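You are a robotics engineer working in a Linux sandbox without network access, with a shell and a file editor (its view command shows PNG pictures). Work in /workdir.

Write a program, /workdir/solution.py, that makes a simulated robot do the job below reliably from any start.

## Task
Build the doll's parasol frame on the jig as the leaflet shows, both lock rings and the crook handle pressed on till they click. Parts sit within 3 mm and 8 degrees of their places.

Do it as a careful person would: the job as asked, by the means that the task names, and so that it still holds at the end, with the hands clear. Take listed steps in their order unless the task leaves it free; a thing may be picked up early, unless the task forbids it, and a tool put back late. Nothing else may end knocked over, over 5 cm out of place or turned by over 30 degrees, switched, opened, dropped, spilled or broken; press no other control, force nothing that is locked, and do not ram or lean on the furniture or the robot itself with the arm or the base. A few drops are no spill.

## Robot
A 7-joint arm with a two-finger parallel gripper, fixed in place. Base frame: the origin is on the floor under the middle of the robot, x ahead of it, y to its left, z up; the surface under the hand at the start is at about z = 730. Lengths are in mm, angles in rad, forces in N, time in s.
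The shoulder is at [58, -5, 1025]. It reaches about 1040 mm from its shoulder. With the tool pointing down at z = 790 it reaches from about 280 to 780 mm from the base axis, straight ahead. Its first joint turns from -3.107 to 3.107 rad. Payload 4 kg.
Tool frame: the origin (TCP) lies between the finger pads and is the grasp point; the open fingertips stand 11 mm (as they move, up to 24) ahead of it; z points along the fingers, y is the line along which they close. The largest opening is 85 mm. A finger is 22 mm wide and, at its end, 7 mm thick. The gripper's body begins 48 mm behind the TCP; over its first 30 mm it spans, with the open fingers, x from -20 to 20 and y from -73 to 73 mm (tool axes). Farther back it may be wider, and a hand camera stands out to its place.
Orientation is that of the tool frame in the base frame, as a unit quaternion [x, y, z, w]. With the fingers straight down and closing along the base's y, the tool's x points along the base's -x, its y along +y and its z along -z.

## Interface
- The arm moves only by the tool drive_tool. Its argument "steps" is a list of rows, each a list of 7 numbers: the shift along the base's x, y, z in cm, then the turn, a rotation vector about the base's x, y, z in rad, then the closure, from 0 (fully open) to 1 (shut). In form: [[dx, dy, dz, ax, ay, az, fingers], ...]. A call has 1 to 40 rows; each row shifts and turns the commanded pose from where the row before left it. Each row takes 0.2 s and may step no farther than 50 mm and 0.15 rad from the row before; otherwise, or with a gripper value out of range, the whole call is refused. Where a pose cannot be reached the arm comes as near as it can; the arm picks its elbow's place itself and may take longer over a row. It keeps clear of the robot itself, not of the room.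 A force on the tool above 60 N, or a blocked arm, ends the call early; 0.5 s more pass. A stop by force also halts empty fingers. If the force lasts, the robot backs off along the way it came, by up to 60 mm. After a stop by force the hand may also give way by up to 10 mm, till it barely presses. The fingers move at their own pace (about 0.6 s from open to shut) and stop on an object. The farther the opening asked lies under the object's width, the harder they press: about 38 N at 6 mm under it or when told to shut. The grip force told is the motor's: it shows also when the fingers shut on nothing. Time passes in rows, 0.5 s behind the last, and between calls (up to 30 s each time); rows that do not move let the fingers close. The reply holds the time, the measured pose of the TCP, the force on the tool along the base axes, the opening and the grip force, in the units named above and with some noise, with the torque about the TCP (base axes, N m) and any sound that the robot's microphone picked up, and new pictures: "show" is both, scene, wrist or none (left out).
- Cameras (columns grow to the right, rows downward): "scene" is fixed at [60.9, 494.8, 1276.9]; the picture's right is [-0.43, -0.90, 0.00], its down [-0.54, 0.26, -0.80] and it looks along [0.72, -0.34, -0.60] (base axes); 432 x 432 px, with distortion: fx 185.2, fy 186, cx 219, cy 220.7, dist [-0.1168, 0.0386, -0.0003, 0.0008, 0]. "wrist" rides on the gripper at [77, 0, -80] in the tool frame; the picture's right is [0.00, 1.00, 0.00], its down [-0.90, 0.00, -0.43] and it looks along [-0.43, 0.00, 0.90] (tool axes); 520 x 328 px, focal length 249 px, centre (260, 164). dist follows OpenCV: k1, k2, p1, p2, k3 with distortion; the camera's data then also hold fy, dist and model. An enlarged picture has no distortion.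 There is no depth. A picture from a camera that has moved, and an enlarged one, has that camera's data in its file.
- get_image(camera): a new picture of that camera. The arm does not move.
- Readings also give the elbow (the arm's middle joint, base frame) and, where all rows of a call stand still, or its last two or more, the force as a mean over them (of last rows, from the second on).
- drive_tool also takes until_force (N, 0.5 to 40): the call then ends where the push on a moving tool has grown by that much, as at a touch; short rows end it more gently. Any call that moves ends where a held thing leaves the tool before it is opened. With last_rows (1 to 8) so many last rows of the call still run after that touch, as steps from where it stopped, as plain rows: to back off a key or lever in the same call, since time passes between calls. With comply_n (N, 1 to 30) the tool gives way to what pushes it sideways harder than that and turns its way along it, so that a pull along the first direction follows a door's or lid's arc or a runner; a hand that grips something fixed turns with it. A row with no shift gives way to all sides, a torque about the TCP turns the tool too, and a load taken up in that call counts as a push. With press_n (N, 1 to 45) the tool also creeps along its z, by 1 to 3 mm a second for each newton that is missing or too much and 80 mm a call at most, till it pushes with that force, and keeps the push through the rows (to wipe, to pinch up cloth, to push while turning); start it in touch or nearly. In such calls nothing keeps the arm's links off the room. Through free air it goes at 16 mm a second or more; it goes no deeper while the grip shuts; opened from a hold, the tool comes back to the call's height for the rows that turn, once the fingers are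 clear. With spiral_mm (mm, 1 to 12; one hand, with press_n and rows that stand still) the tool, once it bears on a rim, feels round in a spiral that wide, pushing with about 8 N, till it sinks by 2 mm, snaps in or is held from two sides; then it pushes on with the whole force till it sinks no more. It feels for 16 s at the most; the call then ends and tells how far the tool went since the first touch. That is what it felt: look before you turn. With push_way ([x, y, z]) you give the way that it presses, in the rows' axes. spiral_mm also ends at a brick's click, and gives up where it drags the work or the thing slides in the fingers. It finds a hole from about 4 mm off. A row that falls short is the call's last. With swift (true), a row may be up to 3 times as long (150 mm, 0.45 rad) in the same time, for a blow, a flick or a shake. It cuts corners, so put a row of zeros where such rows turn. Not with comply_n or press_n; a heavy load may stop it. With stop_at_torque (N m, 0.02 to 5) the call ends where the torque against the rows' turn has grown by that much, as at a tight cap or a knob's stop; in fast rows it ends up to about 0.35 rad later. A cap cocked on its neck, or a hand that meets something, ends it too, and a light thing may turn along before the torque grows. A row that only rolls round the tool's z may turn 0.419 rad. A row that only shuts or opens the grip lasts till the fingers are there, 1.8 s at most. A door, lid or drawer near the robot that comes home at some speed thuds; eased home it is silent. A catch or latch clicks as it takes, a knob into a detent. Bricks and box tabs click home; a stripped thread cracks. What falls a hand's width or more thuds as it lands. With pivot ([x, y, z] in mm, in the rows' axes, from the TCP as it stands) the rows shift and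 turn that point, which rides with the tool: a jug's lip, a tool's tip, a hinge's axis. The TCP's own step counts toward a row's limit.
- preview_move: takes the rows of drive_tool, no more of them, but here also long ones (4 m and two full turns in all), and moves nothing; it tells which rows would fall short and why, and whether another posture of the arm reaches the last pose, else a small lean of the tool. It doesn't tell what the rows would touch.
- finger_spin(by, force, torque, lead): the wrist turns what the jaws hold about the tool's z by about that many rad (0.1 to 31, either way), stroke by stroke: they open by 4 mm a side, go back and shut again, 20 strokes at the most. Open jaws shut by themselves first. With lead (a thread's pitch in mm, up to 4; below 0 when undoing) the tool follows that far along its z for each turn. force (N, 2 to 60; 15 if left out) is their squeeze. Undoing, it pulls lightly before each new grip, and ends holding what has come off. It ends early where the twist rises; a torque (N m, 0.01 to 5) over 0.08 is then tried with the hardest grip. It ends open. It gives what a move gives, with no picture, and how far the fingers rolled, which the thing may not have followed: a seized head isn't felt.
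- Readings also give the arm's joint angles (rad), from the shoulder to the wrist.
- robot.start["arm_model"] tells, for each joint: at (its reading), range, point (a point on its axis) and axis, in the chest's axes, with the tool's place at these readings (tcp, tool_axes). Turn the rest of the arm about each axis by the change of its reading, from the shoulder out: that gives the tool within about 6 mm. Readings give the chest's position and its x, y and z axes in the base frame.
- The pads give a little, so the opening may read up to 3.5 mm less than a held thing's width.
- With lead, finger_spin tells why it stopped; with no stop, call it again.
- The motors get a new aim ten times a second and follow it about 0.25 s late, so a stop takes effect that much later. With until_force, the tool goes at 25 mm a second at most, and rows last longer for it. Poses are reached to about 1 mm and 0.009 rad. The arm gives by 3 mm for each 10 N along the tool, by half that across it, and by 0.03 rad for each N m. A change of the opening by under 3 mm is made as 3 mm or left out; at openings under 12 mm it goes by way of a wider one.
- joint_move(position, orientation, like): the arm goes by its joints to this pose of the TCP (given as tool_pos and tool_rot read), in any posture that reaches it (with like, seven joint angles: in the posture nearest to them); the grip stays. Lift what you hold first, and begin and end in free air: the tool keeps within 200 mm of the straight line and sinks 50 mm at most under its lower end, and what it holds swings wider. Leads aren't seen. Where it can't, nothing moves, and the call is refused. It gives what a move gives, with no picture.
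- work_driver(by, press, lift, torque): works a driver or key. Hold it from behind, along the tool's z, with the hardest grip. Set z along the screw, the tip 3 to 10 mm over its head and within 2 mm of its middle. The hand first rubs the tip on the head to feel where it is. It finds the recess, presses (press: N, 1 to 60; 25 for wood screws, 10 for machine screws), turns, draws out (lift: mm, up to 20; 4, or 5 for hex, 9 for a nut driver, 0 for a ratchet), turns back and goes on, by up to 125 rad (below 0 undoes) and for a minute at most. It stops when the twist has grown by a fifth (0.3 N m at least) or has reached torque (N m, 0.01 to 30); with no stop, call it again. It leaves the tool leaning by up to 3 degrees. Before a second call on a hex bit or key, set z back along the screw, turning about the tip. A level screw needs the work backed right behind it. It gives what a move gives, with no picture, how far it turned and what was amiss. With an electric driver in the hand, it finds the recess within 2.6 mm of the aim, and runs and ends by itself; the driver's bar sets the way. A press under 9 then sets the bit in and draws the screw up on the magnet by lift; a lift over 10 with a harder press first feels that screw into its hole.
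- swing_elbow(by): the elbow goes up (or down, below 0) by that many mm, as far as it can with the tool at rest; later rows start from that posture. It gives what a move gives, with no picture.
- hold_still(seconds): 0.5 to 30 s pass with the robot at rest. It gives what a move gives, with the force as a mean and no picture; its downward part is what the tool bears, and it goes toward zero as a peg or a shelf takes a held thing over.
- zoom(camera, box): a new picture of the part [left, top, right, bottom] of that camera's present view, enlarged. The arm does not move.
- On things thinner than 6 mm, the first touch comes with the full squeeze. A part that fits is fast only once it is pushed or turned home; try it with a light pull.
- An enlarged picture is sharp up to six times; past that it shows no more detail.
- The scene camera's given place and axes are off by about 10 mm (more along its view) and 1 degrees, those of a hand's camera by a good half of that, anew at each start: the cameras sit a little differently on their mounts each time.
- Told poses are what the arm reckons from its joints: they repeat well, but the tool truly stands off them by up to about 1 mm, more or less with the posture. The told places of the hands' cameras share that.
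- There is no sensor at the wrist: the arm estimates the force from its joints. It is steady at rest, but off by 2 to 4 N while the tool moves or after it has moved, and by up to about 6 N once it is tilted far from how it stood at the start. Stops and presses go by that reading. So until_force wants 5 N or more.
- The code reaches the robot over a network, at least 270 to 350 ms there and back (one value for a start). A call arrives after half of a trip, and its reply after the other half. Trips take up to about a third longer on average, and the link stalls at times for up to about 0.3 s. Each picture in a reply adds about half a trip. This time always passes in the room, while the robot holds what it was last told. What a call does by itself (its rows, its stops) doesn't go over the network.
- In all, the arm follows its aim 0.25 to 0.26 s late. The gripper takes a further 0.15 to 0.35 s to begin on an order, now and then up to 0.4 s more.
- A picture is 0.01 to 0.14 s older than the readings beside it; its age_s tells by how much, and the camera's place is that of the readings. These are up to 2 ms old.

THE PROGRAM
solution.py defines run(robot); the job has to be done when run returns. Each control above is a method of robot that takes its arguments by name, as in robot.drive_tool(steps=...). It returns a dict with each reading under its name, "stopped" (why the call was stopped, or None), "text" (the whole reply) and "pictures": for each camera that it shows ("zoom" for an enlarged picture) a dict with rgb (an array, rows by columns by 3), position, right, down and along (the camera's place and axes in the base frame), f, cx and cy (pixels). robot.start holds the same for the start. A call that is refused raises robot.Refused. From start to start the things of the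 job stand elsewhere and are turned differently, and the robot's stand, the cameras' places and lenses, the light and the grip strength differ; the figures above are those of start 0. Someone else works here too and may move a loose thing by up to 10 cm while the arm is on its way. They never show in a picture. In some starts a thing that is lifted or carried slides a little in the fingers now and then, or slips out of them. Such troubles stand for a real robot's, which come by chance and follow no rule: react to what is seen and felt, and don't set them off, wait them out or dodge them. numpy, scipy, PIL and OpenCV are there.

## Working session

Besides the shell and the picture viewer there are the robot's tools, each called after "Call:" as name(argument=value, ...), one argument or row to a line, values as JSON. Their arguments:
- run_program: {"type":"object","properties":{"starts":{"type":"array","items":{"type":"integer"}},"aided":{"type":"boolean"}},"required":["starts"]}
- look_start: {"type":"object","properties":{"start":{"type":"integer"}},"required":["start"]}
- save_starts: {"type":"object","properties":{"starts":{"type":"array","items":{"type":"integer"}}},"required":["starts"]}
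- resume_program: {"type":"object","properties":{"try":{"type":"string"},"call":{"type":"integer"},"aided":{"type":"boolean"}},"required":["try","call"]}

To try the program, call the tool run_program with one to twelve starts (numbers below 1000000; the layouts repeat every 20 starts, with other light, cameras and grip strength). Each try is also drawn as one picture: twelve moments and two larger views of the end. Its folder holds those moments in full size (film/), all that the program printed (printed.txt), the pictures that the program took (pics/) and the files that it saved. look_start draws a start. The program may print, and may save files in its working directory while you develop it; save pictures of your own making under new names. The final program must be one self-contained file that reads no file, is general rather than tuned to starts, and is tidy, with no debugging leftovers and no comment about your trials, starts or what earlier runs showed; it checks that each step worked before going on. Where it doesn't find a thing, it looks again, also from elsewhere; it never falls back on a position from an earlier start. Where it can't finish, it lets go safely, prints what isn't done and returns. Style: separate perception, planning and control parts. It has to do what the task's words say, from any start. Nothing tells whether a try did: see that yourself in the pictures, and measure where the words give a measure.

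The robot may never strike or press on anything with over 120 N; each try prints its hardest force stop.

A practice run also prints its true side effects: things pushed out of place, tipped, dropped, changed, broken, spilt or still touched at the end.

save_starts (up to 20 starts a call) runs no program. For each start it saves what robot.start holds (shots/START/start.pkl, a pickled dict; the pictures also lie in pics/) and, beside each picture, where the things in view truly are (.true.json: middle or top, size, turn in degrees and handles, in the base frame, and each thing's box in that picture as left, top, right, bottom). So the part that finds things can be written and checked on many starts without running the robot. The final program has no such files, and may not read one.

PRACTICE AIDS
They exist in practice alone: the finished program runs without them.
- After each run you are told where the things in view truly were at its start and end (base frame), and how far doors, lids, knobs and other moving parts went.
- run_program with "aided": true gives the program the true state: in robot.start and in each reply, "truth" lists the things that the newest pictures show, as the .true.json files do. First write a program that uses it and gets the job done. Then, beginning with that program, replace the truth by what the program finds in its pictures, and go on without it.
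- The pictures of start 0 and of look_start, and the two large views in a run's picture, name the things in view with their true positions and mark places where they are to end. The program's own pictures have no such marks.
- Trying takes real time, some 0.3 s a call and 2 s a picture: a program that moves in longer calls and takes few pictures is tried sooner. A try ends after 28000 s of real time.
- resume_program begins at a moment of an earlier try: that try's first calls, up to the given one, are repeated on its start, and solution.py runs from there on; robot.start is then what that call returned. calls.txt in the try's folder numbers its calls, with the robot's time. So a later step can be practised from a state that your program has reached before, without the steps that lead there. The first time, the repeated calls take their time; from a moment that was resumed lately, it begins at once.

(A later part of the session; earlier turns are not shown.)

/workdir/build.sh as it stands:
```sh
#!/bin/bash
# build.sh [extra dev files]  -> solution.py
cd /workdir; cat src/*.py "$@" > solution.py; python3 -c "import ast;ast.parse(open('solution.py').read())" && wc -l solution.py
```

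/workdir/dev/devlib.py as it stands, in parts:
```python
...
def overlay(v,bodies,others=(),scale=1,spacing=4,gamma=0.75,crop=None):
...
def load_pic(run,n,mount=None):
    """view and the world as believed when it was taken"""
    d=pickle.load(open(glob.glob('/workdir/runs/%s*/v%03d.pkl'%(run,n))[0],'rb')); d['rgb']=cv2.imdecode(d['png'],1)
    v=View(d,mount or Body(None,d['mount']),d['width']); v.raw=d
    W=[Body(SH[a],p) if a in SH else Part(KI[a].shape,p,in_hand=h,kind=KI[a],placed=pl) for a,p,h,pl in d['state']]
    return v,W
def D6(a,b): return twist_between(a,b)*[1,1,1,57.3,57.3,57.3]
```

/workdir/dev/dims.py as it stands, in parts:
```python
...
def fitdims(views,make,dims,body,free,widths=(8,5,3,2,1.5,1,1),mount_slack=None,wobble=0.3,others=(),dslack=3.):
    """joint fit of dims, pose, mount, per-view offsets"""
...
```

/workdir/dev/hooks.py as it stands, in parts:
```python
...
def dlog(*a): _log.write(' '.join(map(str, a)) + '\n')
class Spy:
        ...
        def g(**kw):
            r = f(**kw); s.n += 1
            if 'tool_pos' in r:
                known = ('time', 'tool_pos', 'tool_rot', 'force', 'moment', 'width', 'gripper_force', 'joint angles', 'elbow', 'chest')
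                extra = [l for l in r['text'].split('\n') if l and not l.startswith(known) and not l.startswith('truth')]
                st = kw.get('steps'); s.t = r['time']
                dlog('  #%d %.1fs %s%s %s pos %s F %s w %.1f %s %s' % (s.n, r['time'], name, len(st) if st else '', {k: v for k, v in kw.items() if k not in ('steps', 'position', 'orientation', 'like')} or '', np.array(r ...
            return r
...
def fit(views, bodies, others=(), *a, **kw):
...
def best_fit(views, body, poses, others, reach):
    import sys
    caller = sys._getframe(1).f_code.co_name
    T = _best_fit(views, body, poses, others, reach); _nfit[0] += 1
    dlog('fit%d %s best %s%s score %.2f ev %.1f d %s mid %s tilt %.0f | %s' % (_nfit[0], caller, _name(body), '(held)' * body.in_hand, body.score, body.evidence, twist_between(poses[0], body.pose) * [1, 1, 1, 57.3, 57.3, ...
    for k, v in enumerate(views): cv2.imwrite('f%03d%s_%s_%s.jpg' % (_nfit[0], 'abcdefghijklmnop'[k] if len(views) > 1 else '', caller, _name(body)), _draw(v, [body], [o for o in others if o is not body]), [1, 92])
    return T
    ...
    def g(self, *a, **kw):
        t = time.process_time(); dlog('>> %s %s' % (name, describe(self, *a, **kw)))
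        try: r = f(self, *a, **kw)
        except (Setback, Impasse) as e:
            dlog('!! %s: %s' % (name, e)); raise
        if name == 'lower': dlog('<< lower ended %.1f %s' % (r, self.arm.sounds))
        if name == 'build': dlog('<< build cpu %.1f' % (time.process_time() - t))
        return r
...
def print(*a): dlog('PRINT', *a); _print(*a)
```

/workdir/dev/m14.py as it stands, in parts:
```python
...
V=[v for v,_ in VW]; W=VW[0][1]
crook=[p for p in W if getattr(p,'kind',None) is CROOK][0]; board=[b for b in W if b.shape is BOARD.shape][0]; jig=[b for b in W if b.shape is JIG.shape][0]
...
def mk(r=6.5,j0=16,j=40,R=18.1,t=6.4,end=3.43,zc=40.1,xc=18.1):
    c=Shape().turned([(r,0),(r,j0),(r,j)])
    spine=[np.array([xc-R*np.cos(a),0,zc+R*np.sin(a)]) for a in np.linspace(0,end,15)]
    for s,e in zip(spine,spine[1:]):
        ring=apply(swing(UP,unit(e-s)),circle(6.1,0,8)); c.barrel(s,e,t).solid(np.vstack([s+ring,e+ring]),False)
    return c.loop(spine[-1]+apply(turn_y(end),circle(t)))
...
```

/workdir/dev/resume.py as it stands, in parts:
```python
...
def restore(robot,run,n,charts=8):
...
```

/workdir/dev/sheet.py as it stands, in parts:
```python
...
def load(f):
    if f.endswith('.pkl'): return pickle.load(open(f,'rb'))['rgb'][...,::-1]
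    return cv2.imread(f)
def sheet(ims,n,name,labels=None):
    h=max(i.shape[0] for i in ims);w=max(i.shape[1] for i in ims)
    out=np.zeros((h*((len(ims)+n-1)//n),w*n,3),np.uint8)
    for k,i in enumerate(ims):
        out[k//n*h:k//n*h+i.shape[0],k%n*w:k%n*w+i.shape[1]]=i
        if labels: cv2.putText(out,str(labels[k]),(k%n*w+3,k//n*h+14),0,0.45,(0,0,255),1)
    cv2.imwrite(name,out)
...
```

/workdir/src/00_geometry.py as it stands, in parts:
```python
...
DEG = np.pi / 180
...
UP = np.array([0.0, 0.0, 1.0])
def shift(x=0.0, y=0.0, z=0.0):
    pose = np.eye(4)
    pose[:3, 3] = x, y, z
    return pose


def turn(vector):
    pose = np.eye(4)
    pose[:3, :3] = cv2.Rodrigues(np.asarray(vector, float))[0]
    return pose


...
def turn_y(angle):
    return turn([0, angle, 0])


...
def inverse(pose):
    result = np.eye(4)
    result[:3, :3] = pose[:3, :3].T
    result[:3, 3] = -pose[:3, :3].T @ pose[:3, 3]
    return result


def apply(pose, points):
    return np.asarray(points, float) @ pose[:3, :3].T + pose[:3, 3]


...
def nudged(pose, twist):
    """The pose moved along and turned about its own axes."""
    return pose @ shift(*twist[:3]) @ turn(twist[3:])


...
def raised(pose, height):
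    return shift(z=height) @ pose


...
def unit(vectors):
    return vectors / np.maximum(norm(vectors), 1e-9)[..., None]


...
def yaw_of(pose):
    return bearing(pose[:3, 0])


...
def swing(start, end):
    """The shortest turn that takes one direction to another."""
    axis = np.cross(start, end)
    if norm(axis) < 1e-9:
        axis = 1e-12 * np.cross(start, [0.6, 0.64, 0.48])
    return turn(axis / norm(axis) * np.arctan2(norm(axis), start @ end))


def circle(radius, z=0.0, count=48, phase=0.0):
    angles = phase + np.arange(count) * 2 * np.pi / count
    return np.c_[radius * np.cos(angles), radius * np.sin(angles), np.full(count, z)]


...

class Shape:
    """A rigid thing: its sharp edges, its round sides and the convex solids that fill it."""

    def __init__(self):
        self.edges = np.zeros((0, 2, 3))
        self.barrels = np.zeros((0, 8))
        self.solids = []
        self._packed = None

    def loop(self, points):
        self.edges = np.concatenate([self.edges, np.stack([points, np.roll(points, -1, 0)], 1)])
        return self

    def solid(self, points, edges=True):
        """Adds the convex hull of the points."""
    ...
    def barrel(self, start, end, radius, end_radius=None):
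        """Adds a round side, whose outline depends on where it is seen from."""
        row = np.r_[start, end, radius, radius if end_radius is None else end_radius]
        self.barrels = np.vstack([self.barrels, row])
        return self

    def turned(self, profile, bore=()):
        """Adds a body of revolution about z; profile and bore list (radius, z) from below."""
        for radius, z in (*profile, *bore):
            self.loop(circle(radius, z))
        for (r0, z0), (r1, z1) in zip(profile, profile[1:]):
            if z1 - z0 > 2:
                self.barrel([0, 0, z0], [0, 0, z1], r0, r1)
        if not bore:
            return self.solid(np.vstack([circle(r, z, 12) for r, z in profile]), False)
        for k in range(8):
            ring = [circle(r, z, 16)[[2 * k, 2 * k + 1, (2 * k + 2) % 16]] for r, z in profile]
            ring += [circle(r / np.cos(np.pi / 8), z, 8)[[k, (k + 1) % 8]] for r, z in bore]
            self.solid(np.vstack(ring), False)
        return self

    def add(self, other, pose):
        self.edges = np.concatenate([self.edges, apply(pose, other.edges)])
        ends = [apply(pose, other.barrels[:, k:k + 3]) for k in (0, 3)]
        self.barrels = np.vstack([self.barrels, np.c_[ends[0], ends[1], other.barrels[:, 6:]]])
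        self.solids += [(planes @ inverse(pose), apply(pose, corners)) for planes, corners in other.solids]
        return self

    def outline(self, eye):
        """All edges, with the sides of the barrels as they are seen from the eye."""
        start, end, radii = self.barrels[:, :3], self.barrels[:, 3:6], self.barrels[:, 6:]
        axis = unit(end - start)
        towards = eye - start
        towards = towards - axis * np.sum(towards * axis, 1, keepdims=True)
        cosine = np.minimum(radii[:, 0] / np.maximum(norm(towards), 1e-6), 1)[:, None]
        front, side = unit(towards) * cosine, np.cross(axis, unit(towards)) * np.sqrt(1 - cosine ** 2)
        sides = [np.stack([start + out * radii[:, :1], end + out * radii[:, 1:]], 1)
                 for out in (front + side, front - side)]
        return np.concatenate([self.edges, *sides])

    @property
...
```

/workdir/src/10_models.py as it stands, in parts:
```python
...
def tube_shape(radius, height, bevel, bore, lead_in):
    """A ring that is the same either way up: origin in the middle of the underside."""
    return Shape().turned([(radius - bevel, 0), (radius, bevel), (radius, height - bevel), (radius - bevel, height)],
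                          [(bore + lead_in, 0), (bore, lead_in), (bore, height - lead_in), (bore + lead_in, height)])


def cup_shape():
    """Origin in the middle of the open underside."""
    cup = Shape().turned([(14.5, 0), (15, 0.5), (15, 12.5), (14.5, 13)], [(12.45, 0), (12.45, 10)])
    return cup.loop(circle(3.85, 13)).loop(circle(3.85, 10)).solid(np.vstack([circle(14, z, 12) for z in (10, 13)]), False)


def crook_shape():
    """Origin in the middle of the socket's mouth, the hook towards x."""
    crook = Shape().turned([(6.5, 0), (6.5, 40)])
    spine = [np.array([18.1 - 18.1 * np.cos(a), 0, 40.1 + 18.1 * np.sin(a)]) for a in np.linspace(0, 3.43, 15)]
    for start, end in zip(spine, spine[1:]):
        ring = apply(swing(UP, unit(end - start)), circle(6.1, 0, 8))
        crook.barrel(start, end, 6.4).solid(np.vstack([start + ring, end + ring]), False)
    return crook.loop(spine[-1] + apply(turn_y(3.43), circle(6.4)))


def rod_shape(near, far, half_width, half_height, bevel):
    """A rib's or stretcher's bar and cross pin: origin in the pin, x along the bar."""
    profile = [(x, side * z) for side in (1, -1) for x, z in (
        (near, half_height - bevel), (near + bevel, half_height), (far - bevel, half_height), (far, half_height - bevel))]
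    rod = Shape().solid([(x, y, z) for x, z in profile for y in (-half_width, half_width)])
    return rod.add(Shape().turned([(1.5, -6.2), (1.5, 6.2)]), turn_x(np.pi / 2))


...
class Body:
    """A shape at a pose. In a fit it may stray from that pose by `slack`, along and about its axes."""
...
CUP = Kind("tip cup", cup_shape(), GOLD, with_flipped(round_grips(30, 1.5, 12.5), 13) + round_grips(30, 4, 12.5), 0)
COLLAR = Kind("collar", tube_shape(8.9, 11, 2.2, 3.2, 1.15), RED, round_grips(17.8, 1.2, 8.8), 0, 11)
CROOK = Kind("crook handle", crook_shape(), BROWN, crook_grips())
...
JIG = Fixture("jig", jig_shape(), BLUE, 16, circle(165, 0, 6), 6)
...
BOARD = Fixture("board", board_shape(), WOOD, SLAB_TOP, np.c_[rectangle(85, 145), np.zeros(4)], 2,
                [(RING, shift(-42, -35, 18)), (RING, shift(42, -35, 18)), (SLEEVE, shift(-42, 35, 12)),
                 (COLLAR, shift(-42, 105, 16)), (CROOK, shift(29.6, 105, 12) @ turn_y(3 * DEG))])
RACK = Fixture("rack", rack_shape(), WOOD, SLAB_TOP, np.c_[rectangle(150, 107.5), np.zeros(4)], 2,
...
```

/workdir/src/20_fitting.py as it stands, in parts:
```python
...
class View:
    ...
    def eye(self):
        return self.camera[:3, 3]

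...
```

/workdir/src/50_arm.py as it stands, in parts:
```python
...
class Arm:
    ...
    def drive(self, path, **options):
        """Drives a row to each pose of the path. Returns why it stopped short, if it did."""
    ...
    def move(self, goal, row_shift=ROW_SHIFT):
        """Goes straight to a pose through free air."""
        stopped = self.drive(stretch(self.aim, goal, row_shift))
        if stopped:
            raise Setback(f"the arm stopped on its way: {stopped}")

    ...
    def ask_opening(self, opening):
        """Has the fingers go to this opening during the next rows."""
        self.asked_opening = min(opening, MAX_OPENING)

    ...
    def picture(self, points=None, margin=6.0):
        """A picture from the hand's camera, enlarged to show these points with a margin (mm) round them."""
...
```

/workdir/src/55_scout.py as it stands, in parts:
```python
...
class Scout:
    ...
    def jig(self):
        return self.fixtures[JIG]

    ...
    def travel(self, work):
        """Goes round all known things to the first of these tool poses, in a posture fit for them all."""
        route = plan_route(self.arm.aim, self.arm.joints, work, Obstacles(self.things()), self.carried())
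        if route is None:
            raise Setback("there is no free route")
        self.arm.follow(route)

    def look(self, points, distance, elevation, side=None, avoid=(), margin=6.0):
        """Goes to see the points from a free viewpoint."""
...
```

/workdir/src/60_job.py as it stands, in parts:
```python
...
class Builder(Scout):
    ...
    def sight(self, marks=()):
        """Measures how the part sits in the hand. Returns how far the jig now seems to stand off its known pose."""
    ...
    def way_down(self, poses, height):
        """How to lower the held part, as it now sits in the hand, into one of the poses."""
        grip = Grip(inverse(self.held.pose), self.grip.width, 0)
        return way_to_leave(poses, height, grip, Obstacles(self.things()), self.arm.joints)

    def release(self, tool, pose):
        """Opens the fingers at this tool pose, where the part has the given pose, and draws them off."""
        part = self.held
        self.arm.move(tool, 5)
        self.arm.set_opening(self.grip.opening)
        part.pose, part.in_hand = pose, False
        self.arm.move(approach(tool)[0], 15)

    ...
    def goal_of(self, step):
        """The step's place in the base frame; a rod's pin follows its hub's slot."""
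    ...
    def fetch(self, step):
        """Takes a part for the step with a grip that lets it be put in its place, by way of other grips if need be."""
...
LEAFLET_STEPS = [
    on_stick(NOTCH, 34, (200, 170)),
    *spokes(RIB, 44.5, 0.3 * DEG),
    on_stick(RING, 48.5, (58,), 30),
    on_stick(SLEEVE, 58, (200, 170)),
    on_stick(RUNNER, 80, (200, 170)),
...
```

View /workdir/dev/s.png

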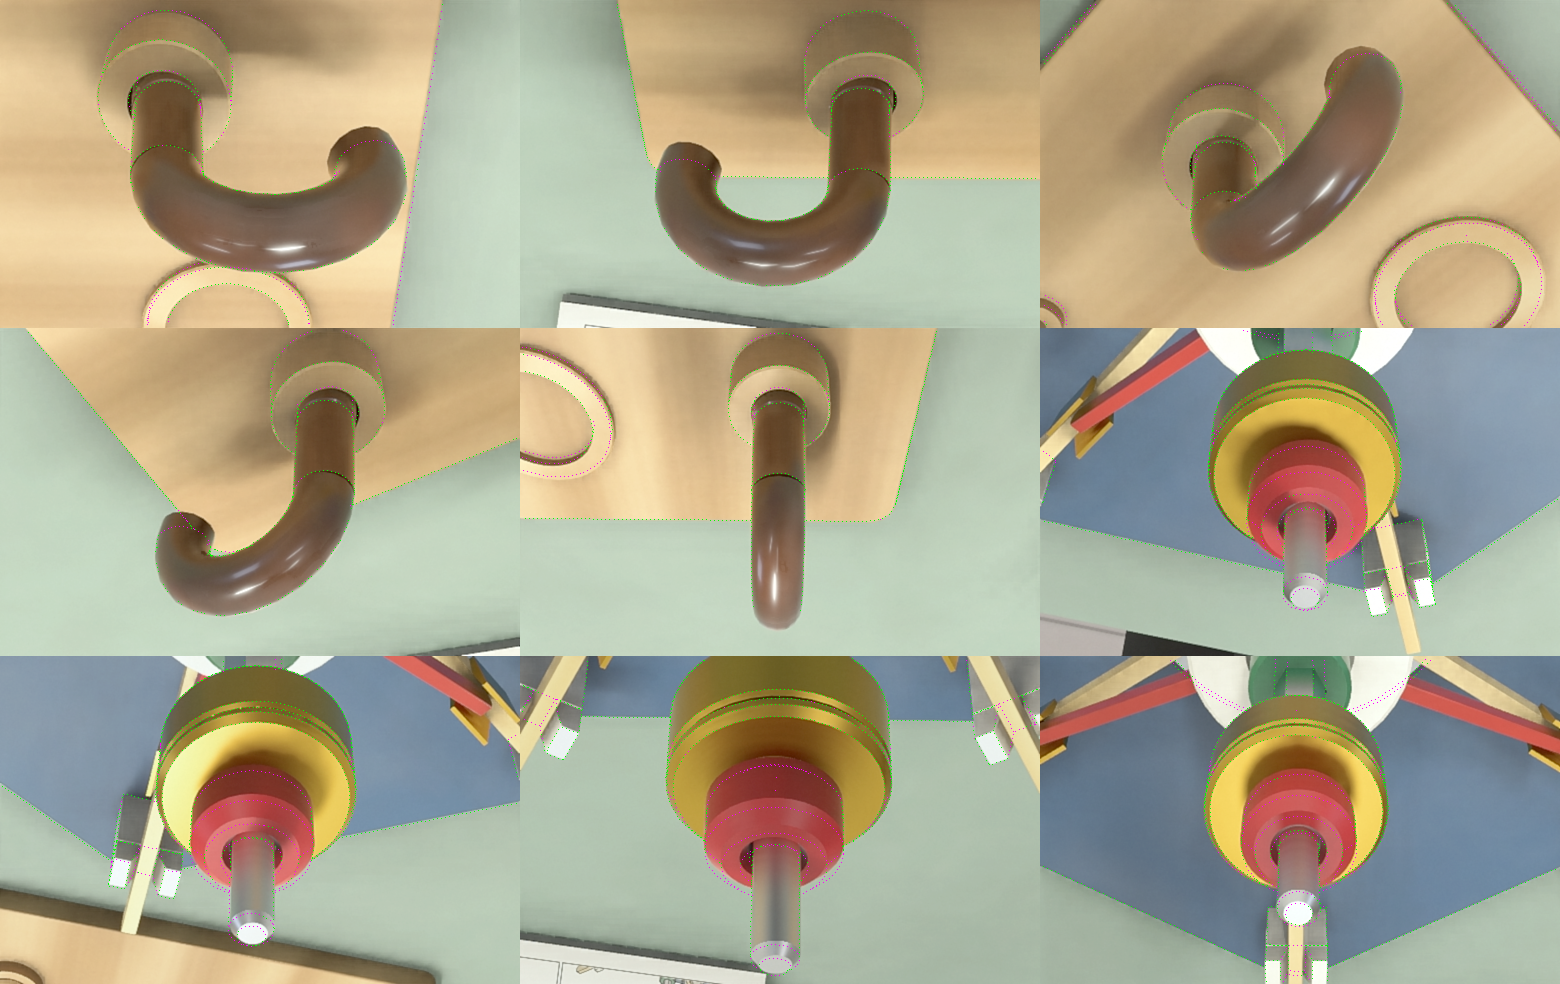

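```bash
cd /workdir/dev && grep -ho '"name": "[a-z ]*\(collar\|crook\|sleeve\|ring\)[a-z ]*", "centre": [^]]*], "size": [^]]*]' ../shots/*/pics/*.true.json | sed 's/"centre": [^]]*],//' | sort | uniq -c | head; python3 - <<'E'
import json,glob,collections
c=collections.Counter()
for f in glob.glob('/workdir/shots/*/pics/*.true.json')+glob.glob('/workdir/start0/pics/*.true.json'):
    J=json.load(open(f))
    for t in J if isinstance(J,list) else J.get('things',[]):
        c[(t['name'],str(t.get('size')),str(t.get('foot_top_z')) if 'crook' in t['name'] or 'collar' in t['name'] or 'sleeve' in t['name'] else '')]+=1
for k,v in sorted(c.items()): print(k,v)
E
cat >> m14.py <<'E'
def collar(r=8.9,h=10,b=2.2,bore=3.2,li=1.15): return tube_shape(r,h,b,bore,li)
d=dict(r=8.9,h=10,b=2.,bore=3.2,li=1.15); col.pose=jig.pose@shift(-.2,.5,173); col.slack=(1,1,.5,.02,.02,0)
fitdims(V[5:],collar,d,col,['r','h','b','bore','li'],others=[cp,jig],widths=(3,2,1.5,1,1),dslack=1); print(D6(jig.pose,col.pose))
ims=[overlay(v,[cp,col,jig]) for v in V[5:8]]
v76,W76=load_pic('015_start4',76); v77,W77=load_pic('015_start4',77); v79,W79=load_pic('015_start4',79)
c77=[p for p in W77 if getattr(p,'kind',None) is CROOK][0]
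c76=[p for p in W76 if getattr(p,'kind',None) is CROOK][0]
taken=nudged(c76.pose,np.r_[1.33,-0.66,-1.38,np.array([-0.25,0.74,0.07])*DEG])
print('true vs as taken',D6(taken,crook.pose))
held=Body(crook.shape,c77.pose@inverse(taken)@crook.pose,(.3,.5,.3,.01,.01,.02),True)
ims.append(overlay(v77,[held]))
def mk2(z0=0,j0=16.1,r=6.42,ch=0.):
    c=mk(r=6.42,j0=16.1,R=17.92,t=6.28,end=3.14,zc=39.83,xc=18.03); 
    c2=Shape().turned([(r,z0),(r,j0),(r,40)]); c2.barrels=np.vstack([c2.barrels,c.barrels[2:]]); c2.solids+=c.solids[1:]
    return c2
d=dict(z0=-1,j0=16.1)
fitdims([v77],mk2,d,held,['z0','j0'],widths=(4,3,2,1.5,1,1)); print(D6(c77.pose,held.pose))
ims.append(overlay(v77,[held]))
j79=[b for b in W79 if b.shape is JIG.shape][0]
on=Body(held.shape,j79.pose@shift(z=199),(1,1,5,.05,.05,.1))
best_fit([v79],on,[j79.pose@shift(z=z) for z in (190,194,198,202)],[],6); print(on.score,D6(j79.pose,on.pose))
ims.append(overlay(v79,[on,j79]))
sheet(ims,3,'s.png')
E
python3 m14.py
```

```text
     10 "name": "crook handle",  "size": [53.0, 14.0, 66.0]
     32 "name": "red collar",  "size": [17.0, 18.0, 11.0]
     22 "name": "white lock ring",  "size": [50.0, 50.0, 8.0]
     40 "name": "yellow stop sleeve",  "size": [17.0, 18.0, 22.0]
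('blue frame jig', '[324.0, 286.0, 200.0]', '') 6
('crook handle', '[53.0, 14.0, 66.0]', '[740.0, 809.0]') 10
('frame leaflet', '[420.0, 193.0, 265.0]', '') 2
('gold tip cup', '[30.0, 30.0, 13.0]', '') 38
('hub board', '[170.0, 290.0, 26.0]', '') 8
('long bamboo rib', '[152.0, 12.0, 16.0]', '') 230
('red collar', '[17.0, 18.0, 11.0]', '[746.0, 757.0]') 32
('red stretcher', '[89.0, 12.0, 6.0]', '') 166
('short black notch', '[50.0, 51.0, 24.0]', '') 40
('tall green runner', '[50.0, 51.0, 44.0]', '') 40
('white lock ring', '[50.0, 50.0, 8.0]', '') 22
('yellow stop sleeve', '[17.0, 18.0, 22.0]', '[742.0, 764.0]') 40
board 0.6249617628083618 [502.83 199.52 729.36]
score 0.77 pos [598.06 252.99 742.73] rot [  1.58   3.65 -44.75] r=6.42(0.01) j0=16.13(0.06) R=17.92(0.03) t=6.28(0.01) end=3.14(0.03) zc=39.83(0.06) xc=18.03(0.03)
in board [ 29.88 105.05  13.36   0.07   3.88   0.04]
jig 0.7749793631961922
collar 0.7849878125956848 [  0.25  -0.01 173.94  -0.16   0.2  180.01]
score 0.88 pos [304.72 405.25 890.09] rot [ -0.03  -0.01 -44.95] r=15.02(0.02) c0=0.02(0.02) g=9.69(0.04) gd=0.41(0.11) gw=0.76(0.02) h=12.48(0.04) c=1.00(0.01)
[ -0.22   0.51 160.    -0.02  -0.01  -0.  ]
score 0.73 pos [304.74 404.58 903.59] rot [ -0.02  -0.03 -44.95] r=8.88(0.01) h=10.80(0.03) b=2.00(1.00) bore=3.36(0.02) li=0.93(0.02)
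[  0.27   0.05 173.5   -0.01  -0.03  -0.  ]
true vs as taken [-1.08  0.48  2.11  0.31  0.14  0.1 ]
score 0.61 pos [ 5.74 -0.02 55.49] rot [   0.75 -179.26    0.31] z0=-1.47(0.53) j0=14.88(0.29)
[-1.74 -0.02  2.19  0.2   0.74 -0.48]
0.5470077070040613 [  2.6   -0.07 178.21  -0.54   0.58   3.07]
```

View /workdir/dev/s.png

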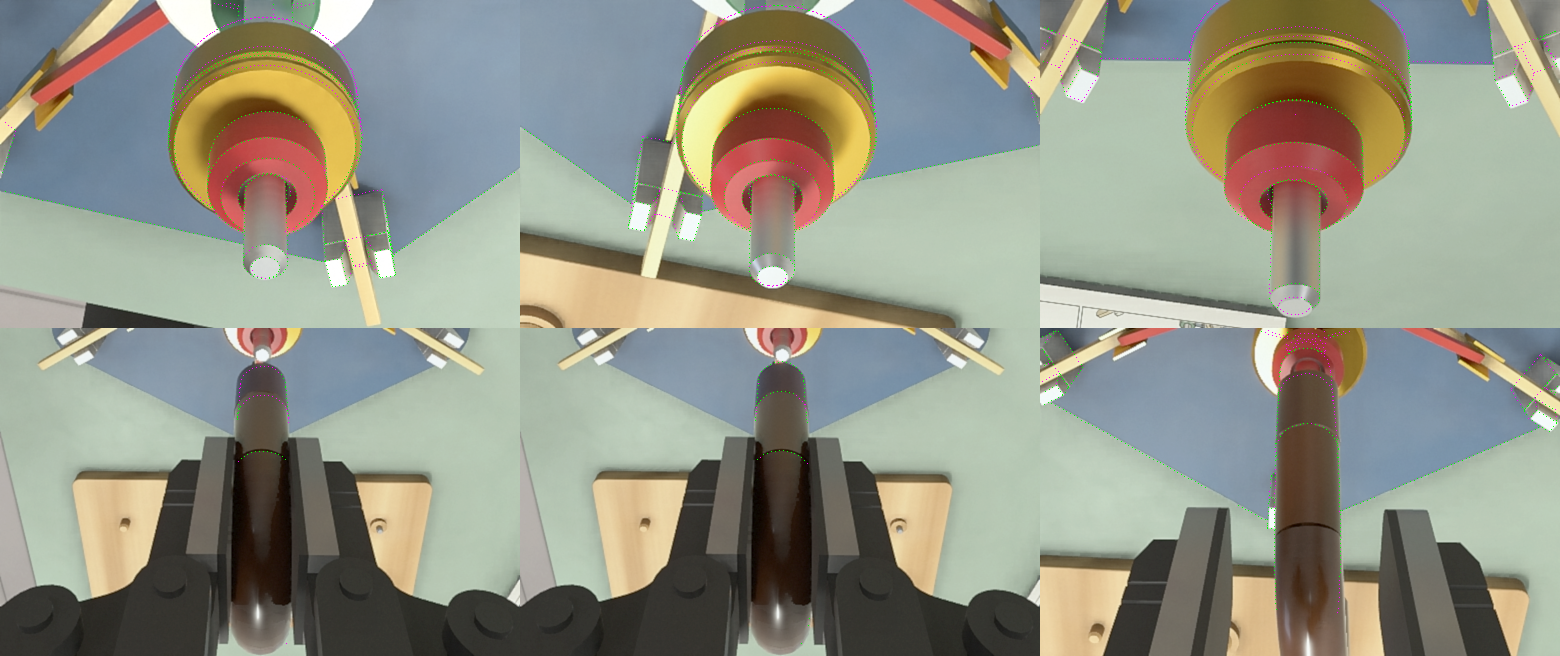

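```bash
cd /workdir && python3 - <<'E'
import re
p='src/10_models.py'; s=open(p).read()
old=s[s.index('def cup_shape'):s.index('def rod_shape')]
new='''def cup_shape():
    """Origin in the middle of the open underside."""
    cup = Shape().turned([(15, 0), (15, 9.3), (14.5, 10), (15, 10.9), (15, 12), (14, 13)], [(12.45, 0), (12.45, 10)])
    return cup.loop(circle(3.85, 13)).loop(circle(3.85, 10)).solid(np.vstack([circle(14, z, 12) for z in (10, 13)]), False)


def crook_shape():
    """Origin in the middle of the socket's mouth, the hook towards x."""
    crook = Shape().turned([(6.45, 0), (6.45, 16.6), (6.45, 41.1)])
    spine = [np.array([18 - 18 * np.cos(a), 0, 41 + 18 * np.sin(a)]) for a in np.linspace(0, 3.45, 15)]
    for start, end in zip(spine, spine[1:]):
        ring = apply(swing(UP, unit(end - start)), circle(6.1, 0, 8))
        crook.barrel(start, end, 6.3).solid(np.vstack([start + ring, end + ring]), False)
    return crook.loop(spine[-1] + apply(turn_y(3.45), circle(6.3)))


'''
s=s.replace(old,new)
s=s.replace("tube_shape(8.9, 11, 2.2, 3.2, 1.15)","tube_shape(8.9, 11, 2.0, 3.35, 0.95)").replace("shift(29.6, 105, 12) @ turn_y(3 * DEG)","shift(29.8, 105, 12.4) @ turn_y(3.7 * DEG)")
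open(p,'w').write(s)
E
cd dev; cat > m15.py <<'E'
from dims import *
ims=[]
def get(n,kind,run='015_start4'):
    v,W=load_pic(run,n); return v,W,[p for p in W if getattr(p,'kind',None) is kind][0]
v,W,c=get(76,CROOK); true=Body(c.shape,shift(598.06,252.99,742.73)@turn(np.array([1.58,3.65,-44.75])*DEG)@shift(z=-1.1))
c.slack=(2,2,.5,.02,.02,.08); c.pose=true.pose@shift(1,1,0); fit([v],[c],W,8); print('take',c.score,D6(true.pose,c.pose),c.spread); ims.append(overlay(v,[c],W))
for n in (77,78):
    v,W,c=get(n,CROOK); nominal=get(77,CROOK)[2].pose@shift(-1.08,0,1.0)
    c.slack=(4,.5,4,.01,.15,.02)
    T=best_fit([v],c,[shift(x,0,z)@nominal for x,z in ((0,0),(4,0),(-4,0),(0,5),(0,-4))],W,8)
    for t in T: print(n,'%.2f'%t.score,D6(nominal,t.pose),t.spread)
    ims.append(overlay(v,[c],W))
v,W,c=get(79,CROOK); j=[b for b in W if b.shape is JIG.shape][0]; c.slack=(2,1,4,.02,.1,.1)
T=best_fit([v],c,[j.pose@shift(x,0,z) for z in (186,190,194,198,202,206) for x in (-3,3)],[],8)
for t in T: print('%.2f'%t.score,D6(j.pose,t.pose))
ims.append(overlay(v,[c,j]))
for n in (70,71,72):
    v,W,c=get(n,CUP); c.slack=(2,2,2,.02,.02,0); p=c.pose; fit([v],[c],W,10); print('cup',n,c.score,D6(p,c.pose)); ims.append(overlay(v,[c],W))
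for n in (73,74,75):
    v,W,c=get(n,COLLAR); c.slack=(2,2,2,.02,.02,0); p=c.pose; fit([v],[c],W,10); print('collar',n,c.score,D6(p,c.pose)); ims.append(overlay(v,[c],W))
sheet(ims[:9],3,'s.png')
E
python3 m15.py
```

```text
take 0.817685262201925 [ 0.26 -0.44 -0.75 -0.23 -0.08  0.02] [0.2  0.07 0.29 0.   0.   0.  ]
77 0.67 [-3.13 -0.11  5.27  0.64 -0.8  -1.  ] [0.33 0.05 0.76 0.   0.   0.01]
77 0.71 [-3.52 -0.06  6.3   0.79 -1.27 -1.  ] [0.35 0.05 0.79 0.   0.01 0.01]
77 0.63 [-3.42 -0.11  5.79  0.61 -1.23 -0.11] [0.3  0.05 0.72 0.   0.   0.02]
77 0.69 [-3.17 -0.11  5.51  0.75 -1.27 -0.57] [0.35 0.05 0.81 0.   0.01 0.  ]
77 0.65 [-3.98 -0.08  7.05 -0.18 -1.85  0.14] [0.31 0.05 0.76 0.   0.   0.02]
78 0.67 [-3.17 -0.08  5.74  0.2  -1.67 -2.95] [0.35 0.06 0.8  0.   0.   0.01]
78 0.68 [-3.12 -0.06  5.67  0.18 -1.67 -2.99] [0.35 0.06 0.82 0.   0.   0.01]
78 0.68 [-3.41 -0.05  6.14 -0.01 -1.75 -0.02] [0.34 0.05 0.8  0.   0.   0.02]
78 0.66 [-2.41 -0.02  4.01  0.24 -1.23 -2.14] [0.36 0.06 0.84 0.   0.   0.01]
78 0.70 [-3.6  -0.06  6.57 -0.03 -1.91 -0.28] [0.32 0.05 0.77 0.   0.   0.02]
0.57 [ -1.31   0.58 177.94   0.66   5.62   5.66]
0.56 [  5.74   1.66 176.41   1.52  -2.7    5.64]
0.55 [ -1.52   0.45 178.52   0.43   5.53   5.2 ]
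0.53 [  3.64   1.46 181.75   1.27   5.48   5.84]
0.55 [  0.04   0.67 183.57   1.05  -0.47   5.83]
0.54 [  3.56   1.34 182.36   1.13   6.04   5.94]
0.48 [  0.84   0.77 187.25   1.16   1.94   6.16]
0.60 [  3.15   1.2  187.64   0.84  12.51   6.29]
0.51 [ -0.52   0.85 192.02   1.16   3.29   6.03]
0.56 [  5.31   1.11 189.05   0.58  11.89   6.45]
0.51 [  1.09   0.61 187.39   0.39  11.51   6.09]
0.53 [  3.04   0.15 193.22  -0.46  11.25   7.69]
cup 70 0.7466929831749949 [-0.43 -0.25  0.02 -2.2  -2.64 -0.  ]
cup 71 0.6709448893292507 [-0.47 -0.15  0.22 -1.15 -2.06  0.  ]
cup 72 0.7632863617676044 [-0.24 -0.45 -0.27 -0.02  0.56  0.  ]
collar 73 0.6881589926428863 [-0.03  0.06  0.13 -0.02  0.5  -0.  ]
collar 74 0.6490624332161519 [-0.77  0.01 -1.85 -0.19 -0.11  0.  ]
collar 75 0.6940915748443955 [-0.03 -0.04  0.57 -0.21  0.76  0.  ]
```

View /workdir/dev/s.png

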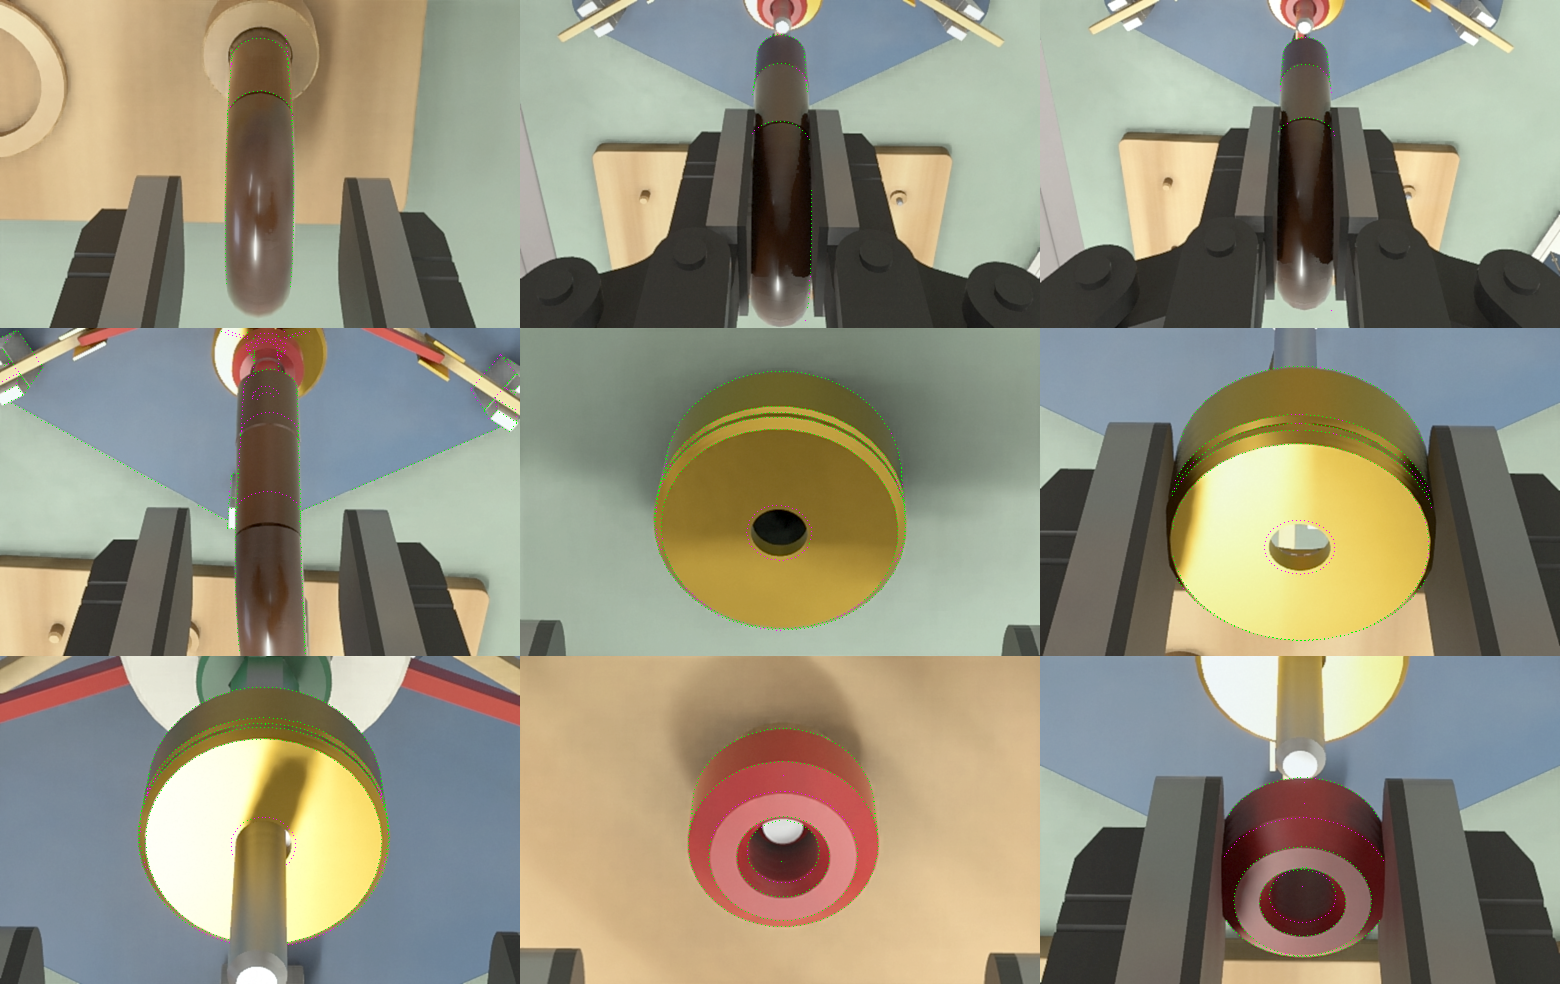

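```bash
cd /workdir && python3 - <<'E'
p='src/00_geometry.py'; s=open(p).read()
s=s.replace('''        self.barrels = np.zeros((0, 8))
        self.solids = []
''','''        self.barrels = np.zeros((0, 8))
        self.bends = []
        self.solids = []
''')
s=s.replace('''    def turned(self, profile, bore=()):''','''    def bend(self, sections, radius):
        """Adds a bent tube through the origins of these poses, along their z axes."""
        rings = np.array([apply(pose, circle(radius, 0, 24)[np.arange(25) % 24]) for pose in sections])
        self.bends.append((rings, np.array(sections)[:, None, :3, 3]))
        for start, end in zip(sections[::2], sections[2::2]):
            self.solid(np.vstack([apply(pose, circle(radius - 0.2, 0, 8)) for pose in (start, end)]), False)
        return self

    def turned(self, profile, bore=()):''')
s=s.replace('''        self.solids += [(planes @''','''        self.bends += [(apply(pose, rings), apply(pose, spine)) for rings, spine in other.bends]
        self.solids += [(planes @''')
s=s.replace('''        """All edges, with the sides of the barrels as they are seen from the eye."""''','''        """All edges, with the sides of the barrels and the bends as they are seen from the eye."""''')
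s=s.replace('''        return np.concatenate([self.edges, *sides])
''','''        contours = [zero_line(rings, np.sum((rings - spine) * (eye - rings), 2)) for rings, spine in self.bends]
        return np.concatenate([self.edges, *sides, *contours])
''')
s=s.replace('''class Shape:
''','''def zero_line(grid, values):
    """The segments along which a value, given at the points of a grid, is zero."""
    both = np.dstack([grid, values + 1e-9])
    starts = np.stack([both[:-1, :-1], both[:-1, 1:], both[1:, 1:], both[1:, :-1]], 2).reshape(-1, 4, 4)
    ends = np.roll(starts, -1, 1)
    crossed = starts[..., 3] * ends[..., 3] < 0
    starts, ends = starts[crossed], ends[crossed]
    return (starts + (ends - starts) * starts[:, 3:] / (starts[:, 3:] - ends[:, 3:]))[:, :3].reshape(-1, 2, 3)


class Shape:
''')
open(p,'w').write(s)
p='src/10_models.py'; s=open(p).read()
old=s[s.index('def crook_shape'):s.index('def rod_shape')]
s=s.replace(old,'''def crook_shape():
    """Origin in the middle of the socket's mouth, the hook towards x."""
    sections = [shift(18, 0, 41) @ turn_y(angle) @ shift(-18) for angle in np.linspace(0, 3.45, 25)]
    crook = Shape().turned([(6.5, 0), (6.5, 16.6), (6.5, 41.1)]).bend(sections, 6.4)
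    return crook.loop(apply(sections[-1], circle(6.4)))


''')
s=s.replace("cup.loop(circle(3.85, 13)).loop(circle(3.85, 10))","cup.loop(circle(3.35, 13)).loop(circle(3.35, 11))")
open(p,'w').write(s)
E
cd dev; cat > m16.py <<'E'
from dims import *
def get(n,kind,run='015_start4',M=None):
    v,W=load_pic(run,n,M); return v,W,[p for p in W if getattr(p,'kind',None) is kind][0]
def collar(r=8.9,h=11,b=2.2,bz=2.2,bore=3.2,li=1.15,lz=1.15):
    return Shape().turned([(r-b,0),(r,bz),(r,h-bz),(r-b,h)],[(bore+li,0),(bore,lz),(bore,h-lz),(bore+li,h)])
for run,ns in (('016_start4',(6,7,8,9)),('015_start4',(73,)),('015_start4',(75,))):
    M=Body(None,load_pic(run,ns[0])[0].mount.pose); G=[get(n,COLLAR,run,M) for n in ns]; c=G[0][2]; c.slack=(1,1,.5,.01,.01,0)
    d=dict(r=8.9,h=11,b=2.2,bz=2.2,bore=3.2,li=1.15,lz=1.15)
    fitdims([g[0] for g in G],collar,d,c,['r','b','bz','bore','li','lz'],others=[b for b in G[0][1] if b is not c and (b.shape is JIG.shape or b.shape is CUP.shape)],widths=(6,4,3,2,1.5,1,1),dslack=.3)
def cup(r=15,g0=9.3,g1=10.9,gd=.5,c=1.,cz=1.,hole=3.35,hz=11):
    s=Shape().turned([(r,0),(r,g0),(r-gd,10),(r,g1),(r,13-cz),(r-c,13)],[(12.45,0),(12.45,10)])
    return s.loop(circle(hole,13)).loop(circle(hole,hz)).solid(np.vstack([circle(13.9,z,12) for z in (10,13)]),False)
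for run,ns in (('016_start4',(6,7,8,9)),('015_start4',(70,)),('015_start4',(72,))):
    M=Body(None,load_pic(run,ns[0])[0].mount.pose); G=[get(n,CUP,run,M) for n in ns]; c=G[0][2]; c.slack=(1,1,.5,.004,.004,0)
    if ns[0]==70: c.pose=shift(*c.pose[:2,3],730)
    d=dict(r=15,g0=9.3,g1=10.9,gd=.5,c=1.,cz=1.,hole=3.35)
    fitdims([g[0] for g in G],cup,d,c,list(d),others=[b for b in G[0][1] if b is not c and (b.shape is JIG.shape or b.shape is COLLAR.shape)],widths=(6,4,3,2,1.5,1,1),dslack=.3)
E
python3 m16.py; python3 m15.py | head -12
```

```text
score 0.82 pos [304.78 404.57 903.49] rot [ -0.01   0.18 135.04] r=8.96(0.01) b=2.18(0.01) bz=2.21(0.01) bore=3.30(0.02) li=1.00(0.02) lz=1.33(0.05)
score 0.89 pos [547.22 304.11 746.41] rot [-0.01 -0.01 90.06] r=8.94(0.04) b=2.17(0.02) bz=2.20(0.03) bore=3.30(0.02) li=1.02(0.02) lz=1.43(0.04)
score 0.87 pos [304.56 404.84 903.26] rot [ -0.08  -0.24 135.04] r=8.99(0.04) b=2.19(0.02) bz=2.20(0.03) bore=3.39(0.03) li=0.95(0.03) lz=1.24(0.07)
score 0.69 pos [304.81 405.23 888.62] rot [ -0.18   0.11 135.04] r=14.42(0.03) g0=9.53(0.03) g1=10.95(0.13) gd=-0.18(0.10) c=-0.59(0.01) cz=1.16(0.07) hole=3.35(0.30)
score 0.89 pos [574.95  48.96 729.42] rot [-0.1   0.17  0.  ] r=15.06(0.06) g0=9.16(0.06) g1=11.70(0.04) gd=0.48(0.17) c=0.96(0.02) cz=1.29(0.04) hole=3.30(0.03)
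score 0.84 pos [305.17 404.76 889.13] rot [  0.17  -0.08 135.04] r=15.08(0.06) g0=9.17(0.07) g1=11.71(0.05) gd=0.39(0.17) c=0.90(0.02) cz=1.25(0.05) hole=3.41(0.05)
take 0.8066664002972691 [ 0.52 -0.53 -1.34 -0.33  0.11  0.01] [0.2  0.08 0.18 0.   0.   0.  ]
77 0.63 [-0.07 -0.11 -1.29  0.67  1.21  1.54] [0.12 0.06 0.12 0.   0.   0.  ]
77 0.62 [-0.07 -0.09 -1.28  0.66  1.12  1.56] [0.12 0.06 0.12 0.   0.   0.  ]
77 0.63 [-0.05 -0.12 -1.3   0.67  1.14  1.58] [0.12 0.06 0.12 0.   0.   0.  ]
77 0.61 [-0.01 -0.04 -1.35  0.83  0.79  1.59] [0.12 0.06 0.12 0.   0.   0.  ]
77 0.63 [-0.04 -0.12 -1.3   0.68  1.09  1.6 ] [0.12 0.06 0.12 0.   0.   0.  ]
78 0.66 [-0.    0.   -1.18  0.2   0.41  0.39] [0.13 0.06 0.11 0.   0.   0.  ]
78 0.65 [-0.02  0.02 -1.16  0.36  0.49  0.55] [0.13 0.06 0.12 0.   0.   0.01]
78 0.65 [-0.02  0.01 -1.15  0.17  0.37  0.23] [0.13 0.06 0.12 0.   0.   0.01]
78 0.64 [ 0.04 -0.03 -1.26  0.61  0.64  1.23] [0.13 0.06 0.11 0.   0.   0.01]
78 0.65 [-0.02  0.   -1.15  0.17  0.38  0.32] [0.13 0.06 0.12 0.   0.   0.  ]
0.54 [ -2.36   0.57 180.99   1.06   4.47   5.78]
```

```bash
cd /workdir && python3 - <<'E'
p='src/10_models.py'; s=open(p).read()
s=s.replace("[(15, 0), (15, 9.3), (14.5, 10), (15, 10.9), (15, 12), (14, 13)]","[(14.6, 0), (15, 0.4), (15, 9.3), (15, 11.75), (14.05, 13)]")
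s=s.replace("cup.loop(circle(3.35, 13)).loop(circle(3.35, 11)).solid(np.vstack([circle(14, z, 12)","cup.loop(circle(3.35, 13)).loop(circle(3.85, 10)).solid(np.vstack([circle(13.9, z, 12)")
s=s.replace("tube_shape(8.9, 11, 2.0, 3.35, 0.95)","tube_shape(8.95, 11, 2.2, 3.3, 1.05)")
open(p,'w').write(s)
E
cat > dev/r1.py <<'E'
def run(robot):
    B=restore(robot,'015_start4',75); arm=B.arm; step=LEAFLET_STEPS[-1]
    crook=[p for p in B.parts if p.kind is CROOK][0]; crook.pose=B.fixtures[BOARD].pose@BOARD.holds[-1][1]
    B.fetch(step)
    way=B.way_down([B.goal_of(step)],step.height); B.travel(way.path)
    off=B.sight([apply(B.jig.pose,circle(6,188,4))])
    tool=off@way.pose@inverse(crook.pose); dlog('tool',tool[:3,3])
    arm.move(raised(tool,20),5); arm.picture(apply(arm.aim@crook.pose,crook.shape.corners),15)
    for h in np.arange(19,-12,-1.5):
        arm.drive([raised(tool,h)]*3); dlog('h',h,'got',arm.pose[2,3]-tool[2,3],arm.reply['force'],arm.sounds)
        if abs(h-4)<.1 or arm.sounds: arm.picture(apply(arm.aim@crook.pose,crook.shape.corners),15)
        if arm.sounds or arm.reply['force'][2]>40: break
    B.release(arm.aim,way.pose); arm.move(raised(arm.aim,30)); arm.ask_opening(85)
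    for side in (90,-90):
        B.look(apply(crook.pose,crook.shape.corners),190,35*DEG,yaw_of(crook.pose)+side*DEG,margin=20)
E
./build.sh dev/hooks.py dev/resume.py dev/r1.py
```

```text
1979 solution.py
```

Call:
resume_program(
  try="015_start4",
  call=308,
  aided=true,
)

```text
start 4: the program ran to its end; ended at 816 s after 43 calls; force stops 0; side effects: none; picture: runs/017_start4/film.png
truly, at the start (base frame, mm): short black notch middle [379.0, 105.0, 751.0], turned -1.0 degrees; yellow stop sleeve middle [499.0, 254.0, 753.0], turned -45.0 degrees; tall green runner middle [453.0, 26.0, 759.0], turned 12.0 degrees; gold tip cup middle [576.0, 49.0, 736.0], turned 81.0 degrees; red collar middle [548.0, 303.0, 751.0], turned -45.0 degrees; long bamboo rib middle [46.0, 734.0, 760.0], turned 56.0 degrees; red stretcher middle [-31.0, 619.0, 755.0], turned 56.0 degrees; long bamboo rib middle [75.0, 715.0, 760.0], turned 56.0 degrees; red stretcher middle [-3.0, 600.0, 755.0], turned 56.0 degrees; long bamboo rib middle [103.0, 696.0, 760.0], turned 56.0 degrees; red stretcher middle [25.0, 581.0, 755.0], turned 56.0 degrees; long bamboo rib middle [131.0, 677.0, 760.0], turned 56.0 degrees; red stretcher middle [53.0, 562.0, 755.0], turned 56.0 degrees; long bamboo rib middle [159.0, 658.0, 760.0], turned 56.0 degrees; red stretcher middle [81.0, 543.0, 755.0], turned 56.0 degrees; long bamboo rib middle [187.0, 639.0, 760.0], turned 56.0 degrees
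truly, at the end (base frame, mm): tall green runner middle [306.0, 404.0, 832.0], turned 135.0 degrees; gold tip cup middle [306.0, 405.0, 896.0], turned 169.0 degrees; red collar middle [306.0, 404.0, 908.0], turned 1.0 degrees; long bamboo rib middle [282.0, 319.0, 778.0], turned -105.0 degrees; red stretcher middle [292.0, 355.0, 801.0], turned -105.0 degrees; long bamboo rib middle [219.0, 382.0, 778.0], turned -165.0 degrees; red stretcher middle [256.0, 392.0, 801.0], turned -165.0 degrees; long bamboo rib middle [243.0, 467.0, 778.0], turned 135.0 degrees; red stretcher middle [269.0, 441.0, 801.0], turned 135.0 degrees; long bamboo rib middle [329.0, 491.0, 778.0], turned 75.0 degrees; red stretcher middle [319.0, 453.0, 801.0], turned 75.0 degrees; long bamboo rib middle [392.0, 428.0, 778.0], turned 15.0 degrees; red stretcher middle [355.0, 418.0, 801.0], turned 15.0 degrees; long bamboo rib middle [367.0, 342.0, 778.0], turned -45.0 degrees; white lock ring middle [305.0, 405.0, 783.0], turned 0.0 degrees; white lock ring middle [306.0, 404.0, 829.0], turned 45.0 degrees
```

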